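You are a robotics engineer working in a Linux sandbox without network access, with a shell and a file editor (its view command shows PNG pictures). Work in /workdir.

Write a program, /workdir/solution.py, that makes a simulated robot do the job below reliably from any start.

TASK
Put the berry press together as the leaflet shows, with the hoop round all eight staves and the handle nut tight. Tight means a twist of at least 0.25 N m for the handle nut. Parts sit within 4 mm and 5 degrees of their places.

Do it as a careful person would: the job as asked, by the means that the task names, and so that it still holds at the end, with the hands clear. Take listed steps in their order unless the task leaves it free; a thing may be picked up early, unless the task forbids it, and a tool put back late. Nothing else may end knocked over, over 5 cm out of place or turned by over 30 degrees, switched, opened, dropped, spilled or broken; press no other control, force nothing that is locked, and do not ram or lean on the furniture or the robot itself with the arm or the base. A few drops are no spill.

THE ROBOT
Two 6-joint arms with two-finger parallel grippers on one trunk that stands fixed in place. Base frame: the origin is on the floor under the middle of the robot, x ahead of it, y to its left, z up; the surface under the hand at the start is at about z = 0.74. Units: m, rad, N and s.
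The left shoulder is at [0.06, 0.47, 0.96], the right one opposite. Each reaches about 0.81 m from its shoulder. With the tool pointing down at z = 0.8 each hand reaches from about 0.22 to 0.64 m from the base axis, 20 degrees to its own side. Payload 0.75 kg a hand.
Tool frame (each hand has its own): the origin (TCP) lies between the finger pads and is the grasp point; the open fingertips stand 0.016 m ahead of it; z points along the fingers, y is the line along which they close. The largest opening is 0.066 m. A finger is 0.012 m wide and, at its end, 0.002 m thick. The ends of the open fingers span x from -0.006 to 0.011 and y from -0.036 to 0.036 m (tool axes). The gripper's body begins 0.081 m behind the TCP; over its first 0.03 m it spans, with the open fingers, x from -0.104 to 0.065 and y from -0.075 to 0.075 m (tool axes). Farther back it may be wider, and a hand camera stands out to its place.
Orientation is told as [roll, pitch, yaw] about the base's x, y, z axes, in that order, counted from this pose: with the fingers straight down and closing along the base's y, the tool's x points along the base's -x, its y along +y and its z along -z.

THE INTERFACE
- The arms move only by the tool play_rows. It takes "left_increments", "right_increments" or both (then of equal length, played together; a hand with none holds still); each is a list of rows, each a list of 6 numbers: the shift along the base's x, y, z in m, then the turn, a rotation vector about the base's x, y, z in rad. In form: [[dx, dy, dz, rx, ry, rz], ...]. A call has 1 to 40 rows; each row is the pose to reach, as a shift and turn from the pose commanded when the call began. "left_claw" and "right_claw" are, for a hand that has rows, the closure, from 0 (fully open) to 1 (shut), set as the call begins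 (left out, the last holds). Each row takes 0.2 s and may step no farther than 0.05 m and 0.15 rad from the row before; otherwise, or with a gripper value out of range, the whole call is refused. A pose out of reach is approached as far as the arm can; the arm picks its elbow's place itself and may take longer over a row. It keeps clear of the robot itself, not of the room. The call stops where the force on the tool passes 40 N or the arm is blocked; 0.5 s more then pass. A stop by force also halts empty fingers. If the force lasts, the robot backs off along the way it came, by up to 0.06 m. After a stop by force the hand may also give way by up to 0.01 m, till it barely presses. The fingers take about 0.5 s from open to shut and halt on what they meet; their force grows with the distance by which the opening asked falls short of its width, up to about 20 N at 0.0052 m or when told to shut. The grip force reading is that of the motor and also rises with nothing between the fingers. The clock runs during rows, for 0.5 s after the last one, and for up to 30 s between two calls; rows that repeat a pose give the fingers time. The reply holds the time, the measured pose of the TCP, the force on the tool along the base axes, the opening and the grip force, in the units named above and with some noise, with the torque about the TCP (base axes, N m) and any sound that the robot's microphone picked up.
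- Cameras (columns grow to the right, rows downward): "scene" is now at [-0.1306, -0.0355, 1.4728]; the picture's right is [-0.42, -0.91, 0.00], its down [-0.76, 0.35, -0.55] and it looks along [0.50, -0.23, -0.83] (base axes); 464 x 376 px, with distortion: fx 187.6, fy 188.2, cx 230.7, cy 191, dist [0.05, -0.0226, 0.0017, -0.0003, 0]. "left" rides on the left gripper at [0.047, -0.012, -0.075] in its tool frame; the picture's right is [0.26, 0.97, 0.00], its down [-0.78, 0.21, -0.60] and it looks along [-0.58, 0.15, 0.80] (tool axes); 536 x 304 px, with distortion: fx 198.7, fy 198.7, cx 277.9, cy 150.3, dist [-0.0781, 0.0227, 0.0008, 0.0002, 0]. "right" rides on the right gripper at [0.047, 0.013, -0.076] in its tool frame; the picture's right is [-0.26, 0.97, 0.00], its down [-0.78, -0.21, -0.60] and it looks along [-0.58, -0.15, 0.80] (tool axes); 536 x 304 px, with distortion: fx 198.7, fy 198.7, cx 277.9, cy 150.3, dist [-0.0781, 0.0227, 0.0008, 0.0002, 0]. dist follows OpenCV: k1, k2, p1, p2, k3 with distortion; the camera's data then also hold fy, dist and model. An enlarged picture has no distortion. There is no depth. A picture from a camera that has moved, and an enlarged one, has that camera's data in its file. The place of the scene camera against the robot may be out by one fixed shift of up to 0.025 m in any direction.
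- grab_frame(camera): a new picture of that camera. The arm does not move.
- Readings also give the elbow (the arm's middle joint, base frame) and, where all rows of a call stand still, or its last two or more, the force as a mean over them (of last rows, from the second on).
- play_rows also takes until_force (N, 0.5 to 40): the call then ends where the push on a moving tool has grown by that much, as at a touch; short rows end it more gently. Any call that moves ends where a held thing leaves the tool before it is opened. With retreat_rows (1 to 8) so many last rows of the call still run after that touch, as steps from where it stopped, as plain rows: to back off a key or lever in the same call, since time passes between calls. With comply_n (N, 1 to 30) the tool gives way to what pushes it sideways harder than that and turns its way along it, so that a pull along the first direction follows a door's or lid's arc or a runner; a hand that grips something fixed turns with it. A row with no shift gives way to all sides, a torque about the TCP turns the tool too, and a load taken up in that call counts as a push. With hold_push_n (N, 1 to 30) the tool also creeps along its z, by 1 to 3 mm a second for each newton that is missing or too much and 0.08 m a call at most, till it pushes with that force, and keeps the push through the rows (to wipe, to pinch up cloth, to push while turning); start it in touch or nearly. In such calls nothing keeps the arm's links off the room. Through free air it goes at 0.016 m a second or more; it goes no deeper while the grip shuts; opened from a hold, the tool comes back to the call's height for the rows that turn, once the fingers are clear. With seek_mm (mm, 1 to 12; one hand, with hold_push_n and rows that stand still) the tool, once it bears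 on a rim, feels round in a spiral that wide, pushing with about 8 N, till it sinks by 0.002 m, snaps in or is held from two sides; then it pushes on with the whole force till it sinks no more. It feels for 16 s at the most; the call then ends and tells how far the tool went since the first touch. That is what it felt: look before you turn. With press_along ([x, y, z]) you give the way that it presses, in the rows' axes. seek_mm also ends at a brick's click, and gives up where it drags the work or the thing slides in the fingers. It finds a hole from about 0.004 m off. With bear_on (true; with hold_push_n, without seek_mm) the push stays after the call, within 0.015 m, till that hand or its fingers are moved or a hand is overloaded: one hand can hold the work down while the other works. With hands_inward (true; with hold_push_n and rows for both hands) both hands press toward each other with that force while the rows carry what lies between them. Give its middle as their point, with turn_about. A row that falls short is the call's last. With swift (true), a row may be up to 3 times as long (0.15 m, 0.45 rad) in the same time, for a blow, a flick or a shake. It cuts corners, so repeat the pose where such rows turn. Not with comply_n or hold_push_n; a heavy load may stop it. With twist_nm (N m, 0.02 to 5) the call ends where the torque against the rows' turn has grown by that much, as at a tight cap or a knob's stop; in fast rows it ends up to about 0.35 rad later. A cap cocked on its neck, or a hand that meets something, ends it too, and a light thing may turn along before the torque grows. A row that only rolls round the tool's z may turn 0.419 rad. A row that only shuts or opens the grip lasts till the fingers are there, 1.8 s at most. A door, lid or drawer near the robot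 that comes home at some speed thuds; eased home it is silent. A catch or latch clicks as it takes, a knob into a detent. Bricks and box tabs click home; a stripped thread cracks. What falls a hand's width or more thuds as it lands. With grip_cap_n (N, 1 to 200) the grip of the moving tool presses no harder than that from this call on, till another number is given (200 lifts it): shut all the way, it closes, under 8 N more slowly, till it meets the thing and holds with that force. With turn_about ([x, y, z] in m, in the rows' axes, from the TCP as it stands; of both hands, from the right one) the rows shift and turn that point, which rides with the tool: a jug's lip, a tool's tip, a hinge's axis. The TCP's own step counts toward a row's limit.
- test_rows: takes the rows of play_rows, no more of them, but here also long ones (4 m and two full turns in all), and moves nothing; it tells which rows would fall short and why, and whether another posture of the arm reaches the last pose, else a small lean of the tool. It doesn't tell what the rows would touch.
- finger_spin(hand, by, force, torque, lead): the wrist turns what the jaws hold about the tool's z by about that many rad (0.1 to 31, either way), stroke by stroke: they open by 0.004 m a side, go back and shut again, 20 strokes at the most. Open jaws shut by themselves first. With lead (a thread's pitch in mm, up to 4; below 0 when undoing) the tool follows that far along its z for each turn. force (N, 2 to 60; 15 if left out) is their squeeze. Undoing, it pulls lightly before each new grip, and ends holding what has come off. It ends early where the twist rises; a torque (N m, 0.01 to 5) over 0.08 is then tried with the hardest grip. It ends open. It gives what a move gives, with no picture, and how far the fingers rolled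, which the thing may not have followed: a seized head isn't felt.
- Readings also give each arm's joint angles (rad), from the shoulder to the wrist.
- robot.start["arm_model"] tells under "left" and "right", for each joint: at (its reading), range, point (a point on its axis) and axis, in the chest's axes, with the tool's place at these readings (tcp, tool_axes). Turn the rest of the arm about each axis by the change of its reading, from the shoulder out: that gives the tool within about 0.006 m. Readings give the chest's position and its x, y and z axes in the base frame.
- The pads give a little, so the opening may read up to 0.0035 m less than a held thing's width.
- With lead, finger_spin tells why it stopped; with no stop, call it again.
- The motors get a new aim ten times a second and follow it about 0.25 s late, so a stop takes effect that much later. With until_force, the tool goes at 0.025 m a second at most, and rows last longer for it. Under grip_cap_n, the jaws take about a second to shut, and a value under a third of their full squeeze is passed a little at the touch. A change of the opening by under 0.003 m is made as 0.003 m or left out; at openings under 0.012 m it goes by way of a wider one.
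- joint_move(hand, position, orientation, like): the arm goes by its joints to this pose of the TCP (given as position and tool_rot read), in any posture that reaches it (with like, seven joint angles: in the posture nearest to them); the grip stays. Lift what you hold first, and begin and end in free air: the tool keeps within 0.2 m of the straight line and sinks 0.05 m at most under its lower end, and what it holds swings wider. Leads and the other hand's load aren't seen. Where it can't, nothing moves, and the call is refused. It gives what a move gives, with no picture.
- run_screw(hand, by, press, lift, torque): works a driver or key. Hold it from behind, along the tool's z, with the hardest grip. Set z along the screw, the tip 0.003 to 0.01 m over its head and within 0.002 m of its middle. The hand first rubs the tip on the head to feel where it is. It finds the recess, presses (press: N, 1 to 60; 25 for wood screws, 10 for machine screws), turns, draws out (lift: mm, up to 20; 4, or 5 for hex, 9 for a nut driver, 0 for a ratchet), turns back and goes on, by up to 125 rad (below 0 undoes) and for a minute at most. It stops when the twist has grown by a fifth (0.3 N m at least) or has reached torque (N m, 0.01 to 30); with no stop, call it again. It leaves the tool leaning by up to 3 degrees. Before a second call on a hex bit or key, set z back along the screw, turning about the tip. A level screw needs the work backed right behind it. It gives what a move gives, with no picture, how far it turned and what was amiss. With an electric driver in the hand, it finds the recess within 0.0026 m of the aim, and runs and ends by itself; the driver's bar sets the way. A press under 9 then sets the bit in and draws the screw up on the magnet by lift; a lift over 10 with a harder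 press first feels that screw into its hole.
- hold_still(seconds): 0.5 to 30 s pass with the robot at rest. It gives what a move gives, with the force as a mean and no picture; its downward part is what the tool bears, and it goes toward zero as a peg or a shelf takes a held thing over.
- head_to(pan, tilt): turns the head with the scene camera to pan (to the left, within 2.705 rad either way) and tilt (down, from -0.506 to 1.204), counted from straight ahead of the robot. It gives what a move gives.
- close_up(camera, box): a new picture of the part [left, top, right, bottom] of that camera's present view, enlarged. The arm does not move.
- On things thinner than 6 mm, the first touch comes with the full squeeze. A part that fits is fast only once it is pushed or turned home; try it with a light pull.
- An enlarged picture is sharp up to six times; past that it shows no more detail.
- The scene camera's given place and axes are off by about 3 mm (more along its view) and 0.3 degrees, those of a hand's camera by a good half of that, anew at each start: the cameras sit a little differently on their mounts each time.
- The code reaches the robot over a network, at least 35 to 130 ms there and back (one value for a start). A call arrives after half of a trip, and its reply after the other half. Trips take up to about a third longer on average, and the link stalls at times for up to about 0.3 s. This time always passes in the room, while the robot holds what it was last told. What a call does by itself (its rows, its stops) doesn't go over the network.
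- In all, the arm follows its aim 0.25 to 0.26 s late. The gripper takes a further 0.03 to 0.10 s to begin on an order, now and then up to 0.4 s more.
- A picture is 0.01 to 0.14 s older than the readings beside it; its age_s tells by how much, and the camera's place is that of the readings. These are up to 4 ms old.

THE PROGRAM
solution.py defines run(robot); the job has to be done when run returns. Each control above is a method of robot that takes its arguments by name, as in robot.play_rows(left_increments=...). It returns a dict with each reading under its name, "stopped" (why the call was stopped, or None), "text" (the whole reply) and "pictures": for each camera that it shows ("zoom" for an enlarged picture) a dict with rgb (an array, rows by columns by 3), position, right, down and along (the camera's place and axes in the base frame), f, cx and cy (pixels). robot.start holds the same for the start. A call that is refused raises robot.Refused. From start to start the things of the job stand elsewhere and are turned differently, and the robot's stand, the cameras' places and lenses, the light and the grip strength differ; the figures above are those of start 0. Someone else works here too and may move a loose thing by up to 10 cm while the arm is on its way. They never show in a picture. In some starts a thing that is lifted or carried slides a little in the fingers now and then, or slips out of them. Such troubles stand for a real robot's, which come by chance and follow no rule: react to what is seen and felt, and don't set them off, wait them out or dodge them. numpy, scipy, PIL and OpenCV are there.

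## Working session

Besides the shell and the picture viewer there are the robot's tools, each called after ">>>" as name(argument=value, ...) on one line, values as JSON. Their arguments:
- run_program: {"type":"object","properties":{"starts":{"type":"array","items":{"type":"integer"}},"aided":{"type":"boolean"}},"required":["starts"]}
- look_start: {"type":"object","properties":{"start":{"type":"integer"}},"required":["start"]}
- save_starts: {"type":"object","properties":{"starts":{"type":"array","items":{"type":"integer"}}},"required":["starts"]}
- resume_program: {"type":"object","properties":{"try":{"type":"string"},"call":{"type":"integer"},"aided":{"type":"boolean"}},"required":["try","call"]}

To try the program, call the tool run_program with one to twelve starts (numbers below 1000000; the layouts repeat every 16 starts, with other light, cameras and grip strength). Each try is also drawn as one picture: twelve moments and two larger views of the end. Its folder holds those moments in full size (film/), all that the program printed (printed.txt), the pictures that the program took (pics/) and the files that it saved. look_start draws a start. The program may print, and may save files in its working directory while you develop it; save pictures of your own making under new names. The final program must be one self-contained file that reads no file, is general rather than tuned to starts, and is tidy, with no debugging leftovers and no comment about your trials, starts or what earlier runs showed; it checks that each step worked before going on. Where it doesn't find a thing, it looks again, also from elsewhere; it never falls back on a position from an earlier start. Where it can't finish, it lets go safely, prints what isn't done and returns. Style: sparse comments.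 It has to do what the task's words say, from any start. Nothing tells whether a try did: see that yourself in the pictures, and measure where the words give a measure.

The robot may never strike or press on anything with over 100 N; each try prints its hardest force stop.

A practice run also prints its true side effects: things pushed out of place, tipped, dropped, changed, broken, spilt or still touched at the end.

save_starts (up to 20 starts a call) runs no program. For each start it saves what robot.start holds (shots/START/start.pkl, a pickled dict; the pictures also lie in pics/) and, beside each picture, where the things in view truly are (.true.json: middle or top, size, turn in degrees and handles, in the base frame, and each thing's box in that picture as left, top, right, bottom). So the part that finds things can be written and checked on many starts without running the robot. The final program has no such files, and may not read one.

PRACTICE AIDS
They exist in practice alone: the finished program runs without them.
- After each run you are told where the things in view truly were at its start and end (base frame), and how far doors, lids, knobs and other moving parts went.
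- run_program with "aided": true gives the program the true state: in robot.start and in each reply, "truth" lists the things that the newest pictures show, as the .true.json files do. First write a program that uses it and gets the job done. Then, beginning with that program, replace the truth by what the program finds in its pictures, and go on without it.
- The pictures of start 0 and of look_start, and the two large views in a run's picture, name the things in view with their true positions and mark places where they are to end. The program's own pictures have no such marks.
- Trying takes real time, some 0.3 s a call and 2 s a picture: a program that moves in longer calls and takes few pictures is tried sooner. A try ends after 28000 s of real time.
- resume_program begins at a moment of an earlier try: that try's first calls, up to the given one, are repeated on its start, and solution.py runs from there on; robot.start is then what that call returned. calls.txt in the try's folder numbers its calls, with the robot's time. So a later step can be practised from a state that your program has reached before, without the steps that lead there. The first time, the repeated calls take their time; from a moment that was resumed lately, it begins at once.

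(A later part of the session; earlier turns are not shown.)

```bash
cd /workdir && cat src/g_job.py
```

```text
# ---------------------------------------------------------------- the job

FLOOR, POCKET_TOP, SHOULDER, SCREW_TOP = 36, 56, 80, 210
STACK = [(SLEEVE, 70), (DISC, 28), (SPACER, 18), (SPACER, 18), (HEAD, 16), (RING, 8)]
ROUND_SEARCH = [(0, 0), (0, 0), (3, 0), (-3, 0), (0, 3), (0, -3), (4, 4), (-4, 4), (-4, -4), (4, -4)]
SEARCH = {STAVE: [(0, 0), (0, 2), (0, -2), (2, 0), (-2, 0), (0, 4), (0, -4), (2, 2), (-2, -2), (2, -2), (-2, 2), (0, 0)]}
ELBOW_ROOM = Kind("room for a hand", Shape([drum(90, 0, 1)], step=0.05))


def leaflet_steps(base):
    """The leaflet's steps, each a kind and its seats."""

    def seat(z, mouth, top, yaw=0, out=0):
        return Site(base @ spin(Z, yaw * DEG) @ pose(np.array([out, 0, z]) * MM), mouth=(mouth - z) * MM, entry=(top + 20 - z) * MM)

    levels = FLOOR + np.cumsum([0] + [height for _, height in STACK])
    stack = [(kind, [seat(z, SCREW_TOP, SCREW_TOP)]) for (kind, _), z in zip(STACK, levels)]
    staves = [(STAVE, [seat(FLOOR, POCKET_TOP, POCKET_TOP, yaw, 58) for yaw in yaws]) for yaws in ((90, 45, 0, 315), (135, 180, 225, 270))]
    hoop = (HOOP, [seat(FLOOR + 95, FLOOR + 100, SCREW_TOP, 90)])
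    return stack[:1] + staves + [hoop] + stack[1:] + [(NUT, [seat(levels[-1], SCREW_TOP, SCREW_TOP)])]


class Job:
    def __init__(self, robot):
        self.robot, self.head = robot, Head(robot)
        self.hands = [Hand(robot, name) for name in ("left", "right")]
        self.press, self.fixed, self.loose, self.placed = [], [], [], []
        self.area, self.steps, self.doubts = np.zeros((0, 2)), [], []

    @property
    def things(self):
        return self.press + self.fixed + self.placed + self.loose

    @property
    def limbs(self):
        return [limb for hand in self.hands for limb in hand.limbs]

    # ------------------------------------------------------------ moving

    def travel(self, hand, goal, opening=None):
        for other in self.hands:
            if other is not hand:
                self.park(other)
        self.drive(hand, goal, opening)

    def drive(self, hand, goal, opening=None):
        carried = hand_points(max(hand.gap, opening or 0))
        if hand.held:
            carried = np.vstack([carried, apply(hand.held.T, hand.held.kind.shape.points[::2])])
        hand.follow(route(hand, hand.q, goal, carried, Terrain(self.things)), opening)

    def park(self, hand):
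        if np.abs(hand.q - hand.park).max() > 0.1:
            self.drive(hand, hand.park)

    # ------------------------------------------------------------ looking

    def get_bearings(self):
        """Finds the base, the leaflet and the parts, then has each hand look at the base from all round."""
        for hand in self.hands:
            self.park(hand)
        for _ in range(3):
            view = self.head.overview(self.limbs)
            seen = find_base(view)
            if seen is not None:
                break
        else:
            raise Trouble("the press's base is not to be seen")
        base = pose(np.r_[seen[:2, 3], TABLE], rot(Z * heading(seen)))
        self.head.correction = base @ inv(seen)
        view.T = self.head.correction @ view.T
        self.press = press_at(base)
        self.fixed = [thing for thing in [find_leaflet(view, base)] if thing]
        self.note(discover(view, (RACK, PEG) + PARTS, self.things))
        self.calibration = Calibration(self.hands, base)
        for hand in self.hands:
            self.calibrate(hand)
        self.press = press_at(self.calibration.base)

    def calibrate(self, hand):
        base = self.press[0]
        options = lookouts(hand, base.centre + Z * 0.03, (0.22, 0.45), Terrain(self.things), TABLE + 0.2)
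        visited, good = [hand.q], 0
        while good < 7:
            if len(visited) > 14 or not len(options):
                raise Trouble(f"the {hand.name} hand cannot make out the base")
            apart = norm((options[:, None] - np.array(visited)) * [2, 2, 1.5, 1.2, 1.2, 0.7]).min(1)
            visited.append(options[(apart * np.exp(-0.08 * norm(options - hand.q))).argmax()])
            self.travel(hand, visited[-1])
            hand.grip(0.066)
            view = hand.look(corners_of(self.press), 20 if good else 60)
            fit, start = sight_base(view, base.T, self.loose if good > 2 else [])
            if fit and fit.support > 0.68 and fit.seen > 200:
                self.calibration.add(hand, view, fit, start)
                good += 1

    def note(self, found):
        self.fixed += [t for t in found if t.kind not in PARTS]
        self.loose += [t for t in found if t.kind in PARTS]
        corners = corners_of(self.loose + self.press)[:, :2]
        self.area = np.vstack([self.area, corners, corners * [0, 1] + [0.24, 0]])

    def refit(self, view, thing, reaches):
        """Updates a loose thing from a view that bears it out; gives what the view shows."""
        seen = settle(view, thing, [t for t in self.things if t is not thing], reaches, prior([6, 6, 2], [0.5, 0.5, 10]))
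        if seen.score > 0.55 and seen.shown > 0.3:
            thing.T, thing.rise = seen.T, seen.rise
        return seen

    def survey(self):
        for hand in self.hands:
            self.park(hand)
        view = self.head.overview(self.limbs)
        for thing in list(self.loose):
            seen = self.refit(view, thing, (3, 2, 1.3, 0.8))
            if seen.score < 0.55 and seen.shown > 0.4:
                self.loose.remove(thing)
        self.note(discover(view, PARTS, self.things))

    def check_load(self, hand):
        """Sees how the part lies in the fingers, allowing for a slip only where the picture demands it."""
        if hand.gap < hand.grasp.width - 4.5 * MM:
            hand.held = None
            raise Trouble("the part slipped out of the fingers")
        view = hand.look(corners_of([hand.load]), 18)
        load, pads = hand.load, hand.tool @ pose(TIP / 2)

        def fitted(T, *stages):
            for reaches, shift, turn in stages:
                fit = Fit([view], [Thing(load.kind, T)], prior(shift, turn, pads, apply(T, load.kind.shape.centre)[0]), reaches)
                T = fit.motion @ T
            return fit.support, T

        support, T = fitted(load.T, ((2.5, 1.5, 1, 0.8), [1.2, 0.7, 1.2], [0.6, 0.5, 0.8]))
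        for turn in (0, 8, -8, 18, -18, 30, -30):
            if support > (0.78 if turn else 0.88):
                break
            slipped = fitted(pads @ spin(Y, turn * DEG) @ inv(pads) @ load.T, ((6, 4, 2.5), [4, 1, 4], [1.5, 6, 2]), ((2, 1.3, 0.8), [3, 1, 3], [1, 3, 1.5]))
            if slipped[0] > support + 0.07:
                support, T = slipped
        hand.held.score = support
        if support < 0.45:
            raise Trouble("the part does not lie in the fingers as it should")
        hand.held.T = inv(hand.tool) @ T

    # ------------------------------------------------------------ picking and placing

    def pick(self, move):
        hand, grasp, thing = move.arm, move.grasp, move.source.thing
        on_part = move.turn_in @ grasp.T
        self.travel(hand, hand.joints(backed(thing.T @ on_part, BACK[-1])), grasp.wide)
        hand.servo(backed(thing.T @ on_part, BACK[-1]), within=(3, 3, 3))
        view = hand.look(np.vstack([corners_of([thing]), thing.centre + circle(0.07, 0, 8)]))
        if self.refit(view, thing, (7, 5, 3, 2, 1.3, 0.8)).score < 0.55:
            self.loose.remove(thing)
            raise Trouble(f"the {thing.kind.name} is not where it was")
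        for other in self.loose:
            if other is not thing and norm(other.centre - thing.centre) < 0.15:
                self.refit(view, other, (4, 2.5, 1.5, 1))
        terrain = Terrain([t for t in self.things if t is not thing])
        if not np.isfinite(room_cost(hand, thing.T @ on_part, grasp.wide, terrain)):
            raise Trouble(f"there is no room for the fingers at the {thing.kind.name}")
        near = backed(raised(thing.T, thing.rise) @ on_part, 0.025)
        hand.slide(near)
        hand.servo(near, within=(1.5, 1.5, 3))
        if self.refit(hand.look(corners_of([thing])), thing, (3, 2, 1.3, 0.8)).score < 0.3:
            raise Trouble(f"the {thing.kind.name} has been moved")
        T = raised(thing.T, thing.rise)
        if hand.feel(T @ on_part, TIP, 8) > 4 * MM:
            raise Trouble(f"the fingers met something at the {thing.kind.name}")
        hand.servo(T @ on_part, within=(1, 1, 1.2))
        hand.grip(0)
        self.loose.remove(thing)
        if not -4.5 * MM < hand.gap - grasp.width < 3 * MM:
            raise Trouble(f"the fingers missed the {thing.kind.name}")
        hand.held, hand.grasp = Thing(thing.kind, grasp.closed_on(inv(hand.tool) @ T @ move.turn_in)), grasp
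        hand.slide(raised(hand.tool, move.source.entry))
        self.check_load(hand)

    def lower(self, hand, aim, beyond, force=5):
        """Lowers the load until it bears on something; tells how far above its aim it is."""
        foot = hand.held.T[:3, 3]
        hand.feel(raised(aim, -beyond), foot, force)
        return hand.miss(aim, foot)[2]

    def let_go(self, hand):
        thing, hand.held = hand.load, None
        hand.grip(hand.grasp.loose)
        hand.slide(backed(hand.tool, BACK[-1]))
        return thing

    def best_turn(self, hand, site):
        """The cost of bringing the load, as it lies in the fingers, to a site, and the pose to give it there."""
        places = site.T @ spin(Z, SYMMETRY.get(hand.held.kind, ROUND))
        tools = places @ inv(hand.held.T)
        costs = reach_cost(hand, tools, site.entry, 0.12)
        able = np.isfinite(costs)
        if able.any():
            costs[able] += room_cost(hand, tools[able], hand.grasp.loose, Terrain(self.things), 0.5)
        return costs.min(), places[costs.argmin()]

    def carry(self, hand, site):
        """Brings the load over a site; gives the pose it is to have there."""
        for _ in range(4):
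            (cost, place), held = self.best_turn(hand, site), hand.held.T
            if not np.isfinite(cost):
                break
            self.travel(hand, hand.joints(raised(place @ inv(held), site.entry)))
            self.check_load(hand)
            if norm(offset(hand.held.T, held)[3:]) < 4 * DEG:
                return place
        raise Trouble(f"the {hand.held.kind.name} cannot be set down as it is held")

    def put_down(self, hand, site):
        aim = self.carry(hand, site) @ inv(hand.held.T)
        hand.slide(raised(aim, 0.009))
        hand.servo(raised(aim, 0.007), hand.held.T[:3, 3], (2, 2, 2))
        if self.lower(hand, aim, 0.008, 5) > 6 * MM:
            raise Trouble("something is in the way on the table")
        thing = self.let_go(hand)
        self.loose.append(laid(thing.kind, thing.T, site.rest))

    def sight_press(self, hand):
        """The correction that takes the press to where this hand sees it."""
        view = hand.look(corners_of(self.press))
        others = self.loose + ([hand.load] if hand.held else [])
        fit = Fit([view], self.press + self.placed, prior(1.2, 0.3, view.T, self.press[0].centre), (3, 2, 1.3, 0.8), others=others)
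        return fit.motion if fit.support > 0.5 and fit.seen > 40 else np.eye(4)

    def insert(self, hand, site):
        """Tries the load at the mouth of its seat, a little to one side each time it is held up, then lowers it home."""
        seat, kind = self.carry(hand, site), hand.held.kind
        for attempt, aside in enumerate(SEARCH.get(kind, ROUND_SEARCH)):
            hand.slide(raised(seat @ inv(hand.held.T), site.mouth + 0.008))
            if attempt % 4 == 0:
                local = self.sight_press(hand)
            self.check_load(hand)
            aim, foot = local @ seat @ pose(np.r_[aside, 0] * MM) @ inv(hand.held.T), hand.held.T[:3, 3]
            hand.servo(raised(aim, site.mouth + 0.0035), foot, (0.7, 0.7, 1.8))
            if hand.feel(raised(aim, site.mouth - 0.013), foot, 6, 0.012) < 4.5 * MM:
                if self.lower(hand, local @ seat @ inv(hand.held.T), 0.005, 8) < 3.5 * MM:
                    break
        else:
            raise Trouble(f"the {kind.name} does not go in")
        self.let_go(hand)
        self.placed.append(Thing(kind, seat))

    def put_on_hoop(self, hand, site):
        seat = self.carry(hand, site)
        hand.slide(raised(seat @ inv(hand.held.T), site.mouth + 0.012))
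        local = self.sight_press(hand)
        self.check_load(hand)
        aim, foot = local @ seat @ inv(hand.held.T), hand.held.T[:3, 3]
        hand.servo(raised(aim, site.mouth + 0.004), foot, (0.7, 0.7, 1.8))
        hand.slide(aim, 0.015)
        hand.servo(aim, foot)
        self.check_load(hand)
        self.let_go(hand)
        self.placed.append(Thing(HOOP, raised(seat, -15 * MM)))

    # ------------------------------------------------------------ deciding

    def difficulty(self, kind, sites, things):
        return plan(self.hands, kind, sites, sites, things)[0] / 2

    def built_before(self, kind):
        """The parts still to be fitted that may stand on the press by the time one of this kind has its turn."""
        last = max(k for k, step in enumerate(self.steps) if step[0] is kind and step[1])
        return [Thing(k, seat.T) for k, seats in self.steps[:last + (kind is STAVE)] for seat in seats]

    def seats_for(self, kind):
        """The seats to fill next: the hardest one first, where its neighbours would get in the way."""
        seats = next(seats for k, seats in self.steps if k is kind and seats)
        if kind is NUT:
            return [Site(seats[0].T @ turn, mouth=seats[0].mouth, entry=seats[0].entry) for turn in spin(Z, ROUND[:12])]
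        if len(seats) > 1:
            built = self.press + self.placed
            costs = [self.difficulty(kind, [seat], built + [Thing(kind, s.T) for s in seats if s is not seat]) for seat in seats]
            if max(costs) > 2.5:
                return [seats[np.argmax(costs)]]
        return list(seats)

    def best_move(self, candidates, seats, things):
        kind, sources = candidates[0].kind, [site for thing in candidates for site in sites_of(thing)]
        cost, move = plan(self.hands, kind, sources, seats, things, doubts=self.doubts)
        if cost > REGRASP + 1.5:
            spots = free_spots(kind, {0} | {t.rest for t in candidates if t.rest}, things, self.area, self.hands)
            cost, move = plan(self.hands, kind, sources, seats, things, spots, doubts=self.doubts)
        return cost, move

    def aside(self, thing, avoid=()):
        """A move to a spot from which the thing can be fetched when its turn comes."""
        kind = thing.kind
        later = self.built_before(kind) + [Thing(ELBOW_ROOM, pose(t.centre * [1, 1, 0] + Z * TABLE)) for t in avoid]
        spots = free_spots(kind, {0, thing.rest or 0}, self.things + later, self.area, self.hands)
        if spots:
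            seats = [Site(seat.T, entry=seat.entry) for k, seats in self.steps if k is kind for seat in seats] if kind is STAVE else self.seats_for(kind)
            return plan(self.hands, kind, sites_of(thing), seats, self.things, spots, later, self.doubts)[1]

    def clearing_move(self, candidates):
        """A move that takes away a part that keeps the hands from one of these."""
        def freed(pair):
            return self.difficulty(pair[0].kind, sites_of(pair[0]), [t for t in self.things if t is not pair[1]]), norm(pair[0].centre - pair[1].centre)

        pairs = [(t, o) for t in candidates for o in self.loose if o is not t and norm(o.centre - t.centre) < 0.2]
        for thing, other in sorted(pairs, key=freed)[:4]:
            move = self.aside(other, [thing])
            if move:
                return move

    def early_move(self):
        """A move that fetches a part while the press does not yet bar the way to it."""
        for thing in self.loose:
            sites, fixed = sites_of(thing), self.press + self.fixed + self.placed
            later = self.difficulty(thing.kind, sites, fixed + self.built_before(thing.kind))
            if later > 6 and self.difficulty(thing.kind, sites, fixed) < later - 3:
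                move = self.aside(thing) or self.clearing_move([thing])
                if move:
                    return move

    def next_move(self, kind):
        candidates, seats = [t for t in self.loose if t.kind is kind], self.seats_for(kind)
        if not candidates:
            raise Trouble(f"no {kind.name} is to be seen")
        cost, move = self.best_move(candidates, seats, self.things)
        if cost > 16:
            clear = [t for t in self.things if t not in self.loose]
            if self.best_move(candidates, seats, clear)[0] < cost - 4:
                move = self.clearing_move(candidates) or move
        if move is None:
            raise Trouble(f"no {kind.name} is within reach")
        move.cost = cost
        return move
```

```bash
cd /workdir && cat src/e_plan.py
```

```text
# ---------------------------------------------------------------- grasps and plans

class Grasp:
    """The tool's pose on a part: jaws close along an axis, the fingertips at a point (mm), the tool leaning to one side."""

    def __init__(self, width, axis, tip, side, lean, flip, cost=0.0, skew=0):
        z = -np.cos(lean * DEG) * Z - np.sin(lean * DEG) * side
        R = np.array([np.cross(axis * flip, z), axis * flip, z]).T
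        self.T, self.width, self.cost = pose(np.array(tip) * MM - R @ TIP, R), width * MM, cost
        self.skew = skew  # how far askew (degrees) a part may stand for the jaws to square it
        self.loose = min(0.066, self.width + 8 * MM)

    def wide(self, skew=0):
        return min(0.066, self.width + (16 + abs(skew) / 2) * MM)

    def closed_on(self, T):
        """Where a part that stood at T, in the tool's frame, lies once the jaws have centred and squared it."""
        pads = T @ self.T
        return pose(pads[:3, 3] * [1, 0, 1], rot(np.cross(pads[:3, 1], Y)) @ pads[:3, :3]) @ inv(self.T)


def grasps_on_top(width, axis, low, leans, beyond=0.0, at=0 * X, **options):
    """Grasps from above whose lowest fingertip corner lies at a given height."""
    sides = [(lean, np.cross(Z, axis) * (np.sign(lean) or 1), np.sin(abs(lean) * DEG)) for lean in leans]
    return [Grasp(width, axis, at - side * beyond * sine + Z * (low + 5.5 * sine), side, abs(lean), flip, **options)
            for lean, side, sine in sides for flip in (1, -1)[:1 + bool(lean or at.any())]]


def grasps_from_side(width, axis, height, beyond, leans, cost):
    """Grasps that also take the part when it lies."""
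    side = np.cross(Z, axis)
    return [Grasp(width, axis, -side * (beyond - 5.5 * abs(np.cos(lean * DEG))) + Z * height, side, lean, flip, cost)
            for lean in leans for flip in (1, -1)]


def bearing(degrees):
    return rot(Z * degrees * DEG) @ X


ROUND, HALF = np.arange(24) * 15 * DEG, np.array([0, np.pi])
LEANS, BOTH_WAYS = (0, 12, 24, 34, 44, 54), (0, 14, -14, 28, -28, 42, -42)
GRASPS = {
    STAVE: grasps_on_top(6, X, 84, LEANS + (49, 60, 68, 76), 7, skew=40) + grasps_on_top(33, Y, 85, LEANS + (64, 74), cost=0.7)
    + [grasp for width, axis, beyond in ((37, Y, 3.5), (12, X, 10)) for height, leans in ((68, (50, 62, 76, 90)), (40, (90, 110, 130)))
       for grasp in grasps_from_side(width, axis, height, beyond, leans, 1.0)],
    SLEEVE: grasps_on_top(34, Y, 52, LEANS + (66,)) + grasps_from_side(34, Y, 48, 9, (50, 62, 76, 90, 115), 1.5),
    DISC: grasps_on_top(44, Y, 15, LEANS),
    SPACER: grasps_on_top(54, Y, 4, LEANS) + grasps_on_top(54, Y, 8, LEANS[2:], cost=0.7),
    HEAD: grasps_on_top(36, Y, 10.5, LEANS) + grasps_on_top(56, Y, 2.5, LEANS, cost=0.5),
    RING: grasps_on_top(32, Y, 2, LEANS),
    # A finger on a lug's end and one inside hold the hoop level by its upper half; the wall alone has to be held at full depth.
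    HOOP: grasps_on_top(33.5, X, 7, BOTH_WAYS, at=X * 78.75)
    + [grasp for a in (45, 90, 135) for grasp in grasps_on_top(6, bearing(a), 1.5, BOTH_WAYS[:5], at=bearing(a) * 65, cost=2)],
    NUT: grasps_on_top(34, Y, 7, LEANS) + [grasp for a in (60, 120) for grasp in grasps_on_top(35, bearing(a), 11, LEANS, cost=1.5)],
}
GRASPS = {kind: [g for g in grasps if kind.shape.distance(apply(g.T, hand_points(g.loose))).min() > MM] for kind, grasps in GRASPS.items()}
SYMMETRY = {STAVE: HALF, HOOP: HALF, NUT: HALF}
BACK = np.array([0, 0.015, 0.035, 0.06])
REGRASP = 4.0


class Site:
    """A pose of a part: on the table in one of its ways of resting, or on the press, where it slides in from a mouth."""

    def __init__(self, T, rest=None, thing=None, skew=0, mouth=0.0, entry=0.03, cost=0.0):
        self.T, self.rest, self.thing, self.skew = T, rest, thing, skew
        self.mouth, self.entry, self.cost = mouth, entry, cost


class Move:
    def __init__(self, arm, grasp, source, turn, target):
        self.arm, self.grasp, self.source, self.turn, self.target = arm, grasp, source, turn, target


def sites_of(thing):
    skews = (0, 13, -13, 26, -26, 40, -40) if thing.kind is STAVE and thing.rest == 0 else (0,)
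    return [Site(thing.T @ spin(Z, skew * DEG), thing.rest, thing, skew, cost=abs(skew) / 13 + bool(skew)) for skew in skews]


def backed(T, distance):
    return T @ pose(np.multiply.outer(-np.asarray(distance), Z))


def reach_cost(arm, T, entry, leeway=0.0):
    """The cost of working at tool poses, as far as the joints and the tool's lean go."""
    q = arm.joints(np.array([T, backed(T, BACK[-1]), pose(np.multiply.outer(entry, Z)) @ T]))
    lean = np.arccos(-T[..., 2, 2].clip(-1, 1)).clip(0, 1.1)
    return np.where(np.abs(q - q[0]).max((0, -1)) < 1.1 + leeway, arm.strain(q, leeway).max(0) + lean ** 2, np.inf)


def room_cost(arm, T, opening, terrain, least=2):
    """The same, as far as the things round about go."""
    clear = terrain.clearance(arm.body(arm.joints(backed(T[..., None, :, :], BACK)), hand_points(opening))).min(-1)
    return np.where(clear < least, np.inf, 5 * ramp(clear, 12, 2) ** 2)


def plan(arms, kind, sources, targets, things, spots=(), later=(), doubts=()):
    """The cheapest chain of moves from a source to a target, by way of at most two spots on the table: its cost and first move.

    With things that will stand there later, the chain has to begin with a move to a spot."""
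    sites, choices = [*sources, *targets, *spots], list(itertools.product(arms, GRASPS[kind]))
    turns = spin(Z, SYMMETRY.get(kind, ROUND))
    places, entries = np.array([s.T for s in sites])[:, None] @ turns, np.array([[s.entry] for s in sites])
    costs = np.full((len(sites), len(choices), len(turns)), np.inf)
    skews, own = np.array([(abs(s.skew), s.cost) for s in sites]).T
    for k, (arm, grasp) in enumerate(choices):
        able = (skews <= grasp.skew) & ((places[:, 0, 2:] @ grasp.T @ np.insert(hand_points(grasp.wide())[::7], 3, 1, 1).T).min((1, 2)) > TABLE)
        costs[able, k] = reach_cost(arm, places[able] @ grasp.T, entries[able]) + own[able, None] + grasp.cost / 2 + 1.5 * doubts.count((arm, grasp))
    least, checked, terrains = costs.min(2), set(), {}
    a, b = len(sources), len(sources) + len(targets)
    while True:
        onward, trail, chains = least[a:b].min(0), [], []
        for _ in range(3 if spots else 1):
            total = least[:a] + onward
            site, choice = np.unravel_index(total.argmin(), total.shape)
            chain = [(site, choice)]
            for spot_for, choice_at in trail[::-1]:
                site = spot_for[choice]
                chain += [(b + site, choice), (b + site, choice := choice_at[site])]
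            chains.append((total.min(), chain + [(a + least[a:b, choice].argmin(), choice)]))
            if spots:
                leaving = least[b:] + onward
                through = least[b:] + leaving.min(1)[:, None] + REGRASP
                trail.append((through.argmin(0), leaving.argmin(1)))
                onward = through.min(0)
        total, chain = min(chains[bool(later):], key=lambda c: c[0])
        if not np.isfinite(total):
            return total, None
        if checked.issuperset(chain):
            (start, choice), (end, _) = chain[:2]
            return total, Move(*choices[choice], sites[start], turns[costs[start, choice].argmin()], sites[end])
        for site, choice in set(chain) - checked:
            (arm, grasp), thing = choices[choice], sites[site].thing
            if thing not in terrains:
                terrains[thing] = Terrain([t for t in things if t is not thing] + ([] if thing else list(later)))
            able = np.isfinite(costs[site, choice])
            opening = grasp.loose if a <= site < b else grasp.wide(sites[site].skew)
            costs[site, choice, able] += room_cost(arm, places[site, able] @ grasp.T, opening, terrains[thing])
            least[site, choice] = costs[site, choice].min()
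            checked.add((site, choice))


def free_spots(kind, rests, things, area, arms):
    """Poses on the table with room round them, closer together where both arms reach."""
    terrain, edges = Terrain(things), ConvexHull(area).equations
    grid = np.mgrid[0.26:0.66:0.02, -0.8:0.5:0.02, TABLE:TABLE + 1:2].reshape(3, -1).T
    grid = grid[(grid[:, :2] @ edges[:, :2].T + edges[:, 2]).max(1) < -0.015]
    far = np.max([norm(grid - arm.shoulder) for arm in arms], axis=0)
    spots = []
    for index in rests:
        rest, period = kind.rests[index]
        shape, kept = apply(rest, kind.shape.corners) + Z * 2 * MM, np.zeros((1, 3))
        shape = np.vstack([shape, apply(rest, kind.shape.points[::4]) + Z * 2 * MM])
        poses = pose(grid)[:, None] @ spin(Z, np.arange(0, period or 0.1, (30 if index else 20) * DEG))
        clear = np.array([terrain.clearance(apply(T, shape)) for T in poses])
        for k in np.argsort(far - 0.1 * (clear.min(1) >= 28)):
            if clear[k].max() >= 20 and norm(kept - grid[k]).min() > np.clip(0.35 * (far[k] - 0.55), 0.03, 0.1):
                kept = np.vstack([kept, grid[k]])
                spots += [Site(T @ rest, index, cost=ramp(c, 28, 14)) for T, c in zip(poses[k], clear[k]) if c >= 14]
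    return spots
```

```bash
cd /workdir && cat src/b_see.py src/c_find.py
```

```text
# ---------------------------------------------------------------- seeing

def ramp(v, low, high):
    return np.clip((v - low) / (high - low), 0, 1)


# Memberships from brightness l and log(R/G), log(G/B), each counted from the table's own.
COLOURS = {
    "wood": lambda l, a, b: ramp(b + 0.3 * (l - 0.55).clip(0) * (b > 0), 0.06, 0.13) * ramp(a, 0.48, 0.38),
    "walnut": lambda l, a, b: ramp(a, 0.1, 0.17) * ramp(a, 0.5, 0.4) * ramp(b, -0.03, 0.03) * ramp(b, 0.24, 0.18) * ramp(l, 0.45, 0.2),
    "brass": lambda l, a, b: ramp(b - 0.6 * a - 0.12 * l.clip(-1, 0.4), 0.13, 0.22),
    "red": lambda l, a, b: ramp(a, 0.25, 0.42) * ramp(b, 0.12, 0.04),
    "iron": lambda l, a, b: ramp(-a - b, 0.11, 0.2) * ramp(l, 0.45, 0.15) * ramp(b - a, 0.09, 0.04),
    "green": lambda l, a, b: ramp(b - a, 0.03, 0.08) * ramp(a, -0.1, -0.16),
    "white": lambda l, a, b: ramp(l, 0.25, 0.4) * ramp(a + b, -0.1, -0.16),
    "table": lambda l, a, b: ramp(np.hypot(a, b), 0.16, 0.1) * ramp(l, 0.65, 0.5),
}


class View:
    """An undistorted picture, the pose it was taken from and the things known to be in the way."""

    def __init__(self, rgb, T, f, centre, blockers=(), tint=None):
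        self.T, self.f, self.centre, self.blockers = T, f, np.array(centre, float), list(blockers)
        self.size = np.array(rgb.shape[1::-1])
        self.rgb = cv2.GaussianBlur(rgb.astype(np.float32), (0, 0), 0.7) + 6
        soft = np.array(cv2.split(cv2.GaussianBlur(self.rgb - 6, (0, 0), 0.9)))
        r, g, b = np.log(soft + 4) + 0.55 * (soft / 255) ** 5  # undoes the camera's flattening of highlights
        self.features = np.array([(r + g + b) / 3, r - g, g - b])
        self.tint = self.table_tint(tint)
        self.features -= self.tint[:, None, None]
        self.maps = {}

    @property
    def eye(self):
        return self.T[:3, 3]

    def table_tint(self, known):
        grid = np.stack(np.meshgrid(*(np.arange(2, n, 5) for n in self.size)), -1).reshape(-1, 2)
        spots = self.on_plane(grid, TABLE)
        grid = grid[(np.abs(spots[:, :2] - [0.48, -0.22]) < [0.26, 0.62]).all(1) & (self.mask(self.blockers)[grid[:, 1], grid[:, 0]] == 0)]
        found = self.features[:, grid[:, 1], grid[:, 0]].T
        tint = np.array([4.5, 0.16, 0.22]) if known is None else known
        for width in (0.2, 0.14, 0.1, 0.07) if known is None else (0.08, 0.06):
            near = norm(found[:, 1:] - tint[1:]) < width
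            if near.sum() > 150:
                tint = np.median(found[near], axis=0)
        return tint.astype(np.float32)

    def colour(self, name):
        if name not in self.maps:
            self.maps[name] = COLOURS[name](*self.features).astype(np.float32)
        return self.maps[name]

    def project(self, points):
        local = (points - self.eye) @ self.T[:3, :3]
        return local[..., :2] / local[..., 2:].clip(0.003) * self.f + self.centre

    def on_plane(self, pixels, z):
        rays = np.c_[(pixels - self.centre) / self.f, np.ones(len(pixels))] @ self.T[:3, :3].T
        return self.eye + rays * ((z - self.eye[2]) / rays[:, 2:].clip(None, -1e-3))

    def scale(self, points):
        return self.f / ((points - self.eye) @ self.T[:3, 2]).clip(0.003)

    def holds(self, pixels, margin=3):
        return ((pixels > margin) & (pixels < self.size - 1 - margin)).all(-1)

    def at(self, image, pixels, outside=0):
        u = np.rint(pixels.clip(0, self.size - 1)).astype(int)
        return np.where(self.holds(pixels, 0), image[u[..., 1], u[..., 0]], outside)

    def mask(self, things, grow=0):
        mask = np.zeros(self.size[::-1], np.uint8)
        for thing in things:
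            for piece in thing.kind.shape.pieces:
                u = self.project(apply(thing.T, piece)).clip(-8000, 8000)
                cv2.fillConvexPoly(mask, cv2.convexHull((u * 8).astype(np.int32)), 1, shift=3)
        return cv2.dilate(mask, np.ones((2 * grow + 1,) * 2, np.uint8))

    def unhidden(self, points, others, grow=1.5 * MM):
        free = self.holds(self.project(points))
        for other in others:
            rays, to = unit(points - self.eye), other.centre - self.eye
            test = free & (norm(np.cross(rays, to)) < other.kind.shape.radius + grow)
            if test.any():
                back = inv(other.T)
                ends = apply(back, points[test] - rays[test] * 2 * grow)
                free[test] = ~other.kind.shape.hides(apply(back, self.eye)[0], ends, grow)
        return free


def match_edges(view, thing, reach, others):
    """For each visible model edge point, the likeliest picture edge along its normal."""
    R = thing.T[:3, :3]
    points, out, outline, face = thing.kind.shape.edges(apply(inv(thing.T), view.eye)[0])
    points, out, top = apply(thing.T, points), out @ R.T, face @ R[2] > 0.7
    keep = view.unhidden(points, others + view.blockers)
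    if keep.sum() < 4:
        return None
    points, out, outline, top = points[keep], out[keep], outline[keep], top[keep]
    u, scale = view.project(points), view.scale(points)
    normal = unit(view.project(points + out * 1e-4) - u)
    sigma = (reach * scale).clip(1.2)
    step = np.clip(np.median(sigma) / 7, 0.5, 3)
    span, side = max(1, round(1.1 / step)), max(1, round(2.6 / step))
    n = int(2.3 * min(sigma.max(), 2 * np.median(sigma)) / step) + side + span
    s = np.arange(-n, n + 1) * step
    line = (u[:, None] + normal[:, None] * s[:, None]).astype(np.float32)

    def across(image, k):
        values = cv2.remap(image, line, None, cv2.INTER_LINEAR, borderMode=cv2.BORDER_REPLICATE)
        return np.roll(values, k, 1), np.roll(values, -k, 1)

    inner, outer = across(view.rgb, span)
    change = 2 * (outer - inner) / (outer + inner)
    light = change.mean(2)
    strength = np.sqrt(light ** 2 + 6 * ((change - light[..., None]) ** 2).sum(2))
    before, after = np.roll(strength, 1, 1), np.roll(strength, -1, 1)
    peak = (strength > before) & (strength >= after) & (np.abs(s) < (n - side - 0.5) * step)
    fitting = np.where(top[:, None], np.where(light < 0, 0.9, 0.2), 0.6)
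    if thing.kind.colour:
        inner, outer = across(view.colour(thing.kind.colour), side)
        fitting = np.where(outline[:, None], 0.12 + 0.88 * inner * (1 - 0.6 * outer), fitting)
    merit = peak * ramp(strength, 0.03, 0.3) * fitting
    best = (merit * np.exp(-0.5 * (s / sigma[:, None]) ** 2)).argmax(1)
    pick = np.arange(len(u)), best
    curve = (before + after - 2 * strength)[pick].clip(None, -1e-6)
    shift = s[best] + step * (0.5 * (before - after)[pick] / curve).clip(-0.5, 0.5)
    plane = unit(np.cross(np.c_[u + normal * shift[:, None] - view.centre, np.full(len(u), view.f)],
                          np.c_[-normal[:, 1], normal[:, 0], 0 * shift])) @ view.T[:3, :3].T
    noise = np.hypot(0.25 * MM, 0.5 / scale)
    return points, plane, dot(plane, view.eye - points), merit[pick], noise, outline


def prior(shift, turn, frame=np.eye(4), pivot=np.zeros(3)):
    """Information on a motion about a pivot, from spreads (mm, degrees) in a frame's axes."""
    A = np.kron(np.eye(2), frame[:3, :3].T)
    A[:3, 3:] = A[:3, :3] @ skew(pivot - frame[:3, 3])
    return A.T @ np.diag(np.r_[np.broadcast_to(shift, 3) * MM, np.broadcast_to(turn, 3) * DEG] ** -2.0) @ A


class Fit:
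    """Moves things as one body, about the first one's centre, until their edges meet those in the views."""

    def __init__(self, views, things, belief, reaches, others=()):
        self.pivot, self.x = things[0].centre, np.zeros(6)
        self.info, self.support, self.seen = np.zeros((6, 6)), 0.0, 0
        for reach in np.array(reaches) * MM:
            moved = [Thing(t.kind, self.motion @ t.T) for t in things]
            found = [match_edges(view, t, reach, [m for m in moved if m is not t] + list(others)) for view in views for t in moved]
            found = [f for f in found if f]
            if not found:
                return
            points, plane, gap, merit, noise, outline = (np.concatenate(c) for c in zip(*found))
            J = np.c_[plane, np.cross(points - self.pivot - self.x[:3], plane)]
            tolerance, dx = np.hypot(reach / 2.5, noise), np.zeros(6)
            for _ in range(4):
                weight = merit / (1 + ((gap - J @ dx) / tolerance) ** 2) / tolerance ** 2 / 4
                self.info = (J.T * weight) @ J
                dx = np.linalg.solve(self.info + belief, J.T @ (weight * gap) - belief @ self.x)
            self.x = self.x + dx
        good = ramp(merit, 0.1, 0.4) * ramp(np.abs(gap - J @ dx) / noise, 3.2, 1.6)
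        share = np.where(outline, 1, 0.4)
        self.support, self.seen = good @ share / share.sum(), len(good)

    @property
    def motion(self):
        return pose(self.pivot + self.x[:3], rot(self.x[3:])) @ pose(-self.pivot)


ZONE = np.array([[0.18, -0.98], [0.84, 0.6]])
ON_TABLE = prior([8, 8, 1.5], [0.3, 0.3, 15])


def in_zone(points):
    return ((points[..., :2] > ZONE[0]) & (points[..., :2] < ZONE[1])).all(-1)


def mosaic(pictures):
    """Joins enlarged pictures from one place into a single one: rgb, focal length, centre."""
    f = max(p["f"] for p in pictures)
    frames = np.array([(np.array([[0, 0], p["rgb"].shape[1::-1]]) - [p["cx"], p["cy"]]) * f / p["f"] for p in pictures])
    centre = -frames[:, 0].min(0)
    rgb = np.zeros((*(frames[:, 1].max(0) + centre).astype(int)[::-1], 3), np.uint8)
    for p, frame in zip(pictures, frames):
        move = np.c_[np.eye(2) * f / p["f"], frame[0] + centre]
        tile = cv2.warpAffine(np.ascontiguousarray(p["rgb"]), move, rgb.shape[1::-1], flags=cv2.INTER_CUBIC)
        shown = cv2.erode(tile.max(2), np.ones((7, 7))) > 0
        both = shown & (rgb[..., 1] > 30)
        gain = np.median(rgb[both, 1] / (tile[both, 1] + 0.1)) if both.any() else 1
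        rgb[shown] = (tile[shown] * gain).clip(0, 255)
    return rgb, f, centre


def blobs(view, found, least, height=0.02):
    """Pixel lists of the patches that are at least so large (m2), largest first."""
    n, labels, stats, middles = cv2.connectedComponentsWithStats(found.astype(np.uint8))
    spots = view.on_plane(middles, TABLE + height)
    area = stats[:, 4] / view.scale(spots) ** 2
    order = [k for k in np.argsort(-area) if k and area[k] > least and in_zone(spots[k])]
    return [cv2.findNonZero((labels == k).astype(np.uint8)).reshape(-1, 2) for k in order]


def laid(kind, T, rest):
    """The thing resting on the table that comes nearest to a pose."""
    R = T[:3, :3] @ kind.rests[rest][0][:3, :3].T
    middle = apply(T, kind.shape.centre)[0]
    return Thing(kind, pose(np.r_[middle[:2], TABLE], rot(Z * np.arctan2(R[1, 0] - R[0, 1], R[0, 0] + R[1, 1]))) @ kind.rests[rest][0], rest)


def settle(view, thing, others, reaches=(3, 2, 1.3, 0.8), belief=ON_TABLE):
    """Refits a thing that rests on the table and scores how well the picture bears it out."""
    fit = Fit([view], [thing], belief, reaches, others=others)
    T = fit.motion @ thing.T
    new = Thing(thing.kind, T, thing.rest)
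    points, out, outline, _ = thing.kind.shape.edges(apply(inv(T), view.eye)[0])
    inside = apply(T, (points - out * 2.2 * MM)[outline])
    shown = view.unhidden(apply(T, points[outline]), others + view.blockers)
    if shown.sum() >= 8:
        new.score = fit.support * view.at(view.colour(thing.kind.colour), view.project(inside[shown])).mean() ** 0.5
    new.shown = shown.mean()
    flat = laid(thing.kind, T, thing.rest)
    new.T, new.rise = flat.T, (new.centre - flat.centre)[2]
    return new


def guesses(view, kind, pixels, unknown):
    """Resting poses of a kind that would cover a patch of its colour."""
    colour = view.colour(kind.colour)
    inner, outer = np.where(unknown, 0.6, colour), np.where(unknown, 0.3, colour)
    hull = np.zeros(colour.shape, np.uint8)
    cv2.fillConvexPoly(hull, cv2.convexHull(pixels), 1)
    cell = 3 * MM if kind.shape.radius < 0.1 else 5 * MM
    pixels = cv2.findNonZero(hull).reshape(-1, 2)
    pixels = pixels[::max(1, len(pixels) // 20000)]
    for index, (rest, period) in enumerate(kind.rests):
        spots = view.on_plane(pixels, TABLE + apply(rest, kind.shape.centre)[0, 2])[:, :2]
        spots = np.unique(np.rint(spots[in_zone(spots)] / cell) @ [1, 1j])
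        if not 0 < len(spots) < 20000:
            continue
        spots = np.c_[spots.real * cell, spots.imag * cell, np.full(len(spots), TABLE)]
        middle, ranked = spots.mean(0), []
        for yaw in np.arange(0, period or 0.1, (7.5 if kind.shape.radius > 0.08 else 15) * DEG):
            T = spin(Z, yaw) @ rest
            points, out, outline, _ = kind.shape.edges(apply(inv(T), view.eye - middle)[0])
            pick = np.flatnonzero(outline)[::max(1, outline.sum() // 36)]
            points, out = apply(T, points[pick]), out[pick] @ T[:3, :3].T

            def cover(image, where, depth, stride=1):
                return view.at(image, view.project(where[:, None] + (points - out * depth * MM)[::stride]), 0.45).mean(1)

            near = spots[np.argsort(-cover(inner, spots, 3, 4) + 0.4 * cover(outer, spots, -4, 4))[:40]]
            score = (cover(inner, near, 1.5) + cover(inner, near, 4.5)) / 2 - 0.5 * cover(outer, near, -2.5)
            ranked.append(Thing(kind, pose(near[score.argmax()]) @ T, index, score.max()))
        ranked.sort(key=lambda t: -t.score)
        chosen = []
        for t in ranked:
            if len(chosen) < 3 and t.score > max(0.45, ranked[0].score - 0.12):
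                if all(norm(offset(t.T, c.T) * [1, 1, 1, 0.03, 0.03, 0.03]) > 0.013 for c in chosen):
                    chosen.append(t)
        yield from chosen


def overlap(a, b):
    if norm(a.centre - b.centre) > a.kind.shape.radius + b.kind.shape.radius:
        return False
    depth = -min(b.distance(apply(a.T, a.kind.shape.points)).min(), a.distance(apply(b.T, b.kind.shape.points)).min())
    return depth > (12 if RACK in (a.kind, b.kind) else 4) * MM


def discover(view, kinds, known):
    """Explains the coloured patches that the known things leave over; later finds may account for hidden halves."""
    found = []
    for name in ("wood", "walnut", "red", "brass", "green", "iron", "wood", "walnut"):
        spent = np.zeros(view.size[::-1], bool)
        solid = cv2.morphologyEx((view.colour(name) > 0.5).astype(np.uint8), cv2.MORPH_OPEN, np.ones((3, 3))) > 0
        for _ in range(24 * any(k.colour == name for k in kinds)):
            others = known + found
            unknown = view.mask(others + view.blockers, 2) > 0
            patches = blobs(view, solid & ~unknown & ~spent, 2.2e-4)
            if not patches:
                break
            fresh = solid & ~unknown
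            best, merit = None, 0
            for kind in (k for k in kinds if k.colour == name):
                for guess in guesses(view, kind, patches[0], unknown):
                    thing = settle(view, guess, others)
                    if thing.score > max(0.45, merit - 0.25) and thing.shown > 0.25 and not any(overlap(thing, o) for o in others):
                        mask = view.mask([thing]) > 0
                        new = (mask & fresh).sum() / max(1, mask.sum())
                        worth = thing.score + 0.25 * new - 0.1 * (thing.T[2, 2] < -0.5)
                        if new > 0.2 and worth > merit:
                            best, merit = thing, worth
            if best:
                found.append(best)
            else:
                spent[patches[0][:, 1], patches[0][:, 0]] = True
    return [settle(view, t, [o for o in known + found if o is not t], (2, 1.3, 0.8)) for t in found]


def press_at(T):
    return [Thing(BASE, T), Thing(SCREW, T)]


def find_base(view):
    """The base's pose as this view has it, height and tilt included."""
    for pixels in blobs(view, cv2.morphologyEx((view.colour("red") > 0.5).astype(np.uint8), cv2.MORPH_OPEN, np.ones((3, 3))), 8e-3, 0.05):
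        spots = view.on_plane(cv2.convexHull(pixels).reshape(-1, 2), TABLE + 0.043)[:, :2]
        moments = cv2.moments((spots / MM).astype(np.float32))
        tries = []
        for yaw in np.arange(0, 360, 20) * DEG:
            T = pose([moments["m10"] / moments["m00"] * MM, moments["m01"] / moments["m00"] * MM, TABLE], rot(Z * yaw))
            fit = Fit([view], press_at(T), prior([20, 20, 10], [0.3, 0.3, 15]), (9, 6, 4, 2.5, 1.5, 1, 0.7))
            tries.append((fit.seen * (fit.support - 0.3), fit.support, fit.motion @ T))
        _, support, T = max(tries, key=lambda t: t[0])
        if support > 0.4:
            return T


def find_leaflet(view, base):
    """The space that the leaflet's stand may take up: all that its white hides of the table."""
    grid = np.mgrid[0.3:0.86:0.004, base[1, 3] - 0.5:base[1, 3] + 0.45:0.004].transpose(1, 2, 0)
    white = view.at(view.colour("white") * (view.mask(press_at(base), 3) == 0), view.project(np.dstack([grid, np.full(grid.shape[:2], TABLE)])))
    white = ndimage.binary_opening(ndimage.binary_closing(white > 0.5, np.ones((3, 3))), np.ones((3, 3)))
    labels, n = ndimage.label(white)
    sizes = np.bincount(labels.ravel())[1:]
    if n and sizes.max() > 150:
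        flat = grid[labels == sizes.argmax() + 1]
        flat = flat[ConvexHull(flat).vertices] / MM
        prism = np.vstack([np.c_[flat, np.full(len(flat), z)] for z in (0, 300)])
        return Thing(Kind("leaflet", Shape([prism], step=0.05)), pose(Z * TABLE))
```

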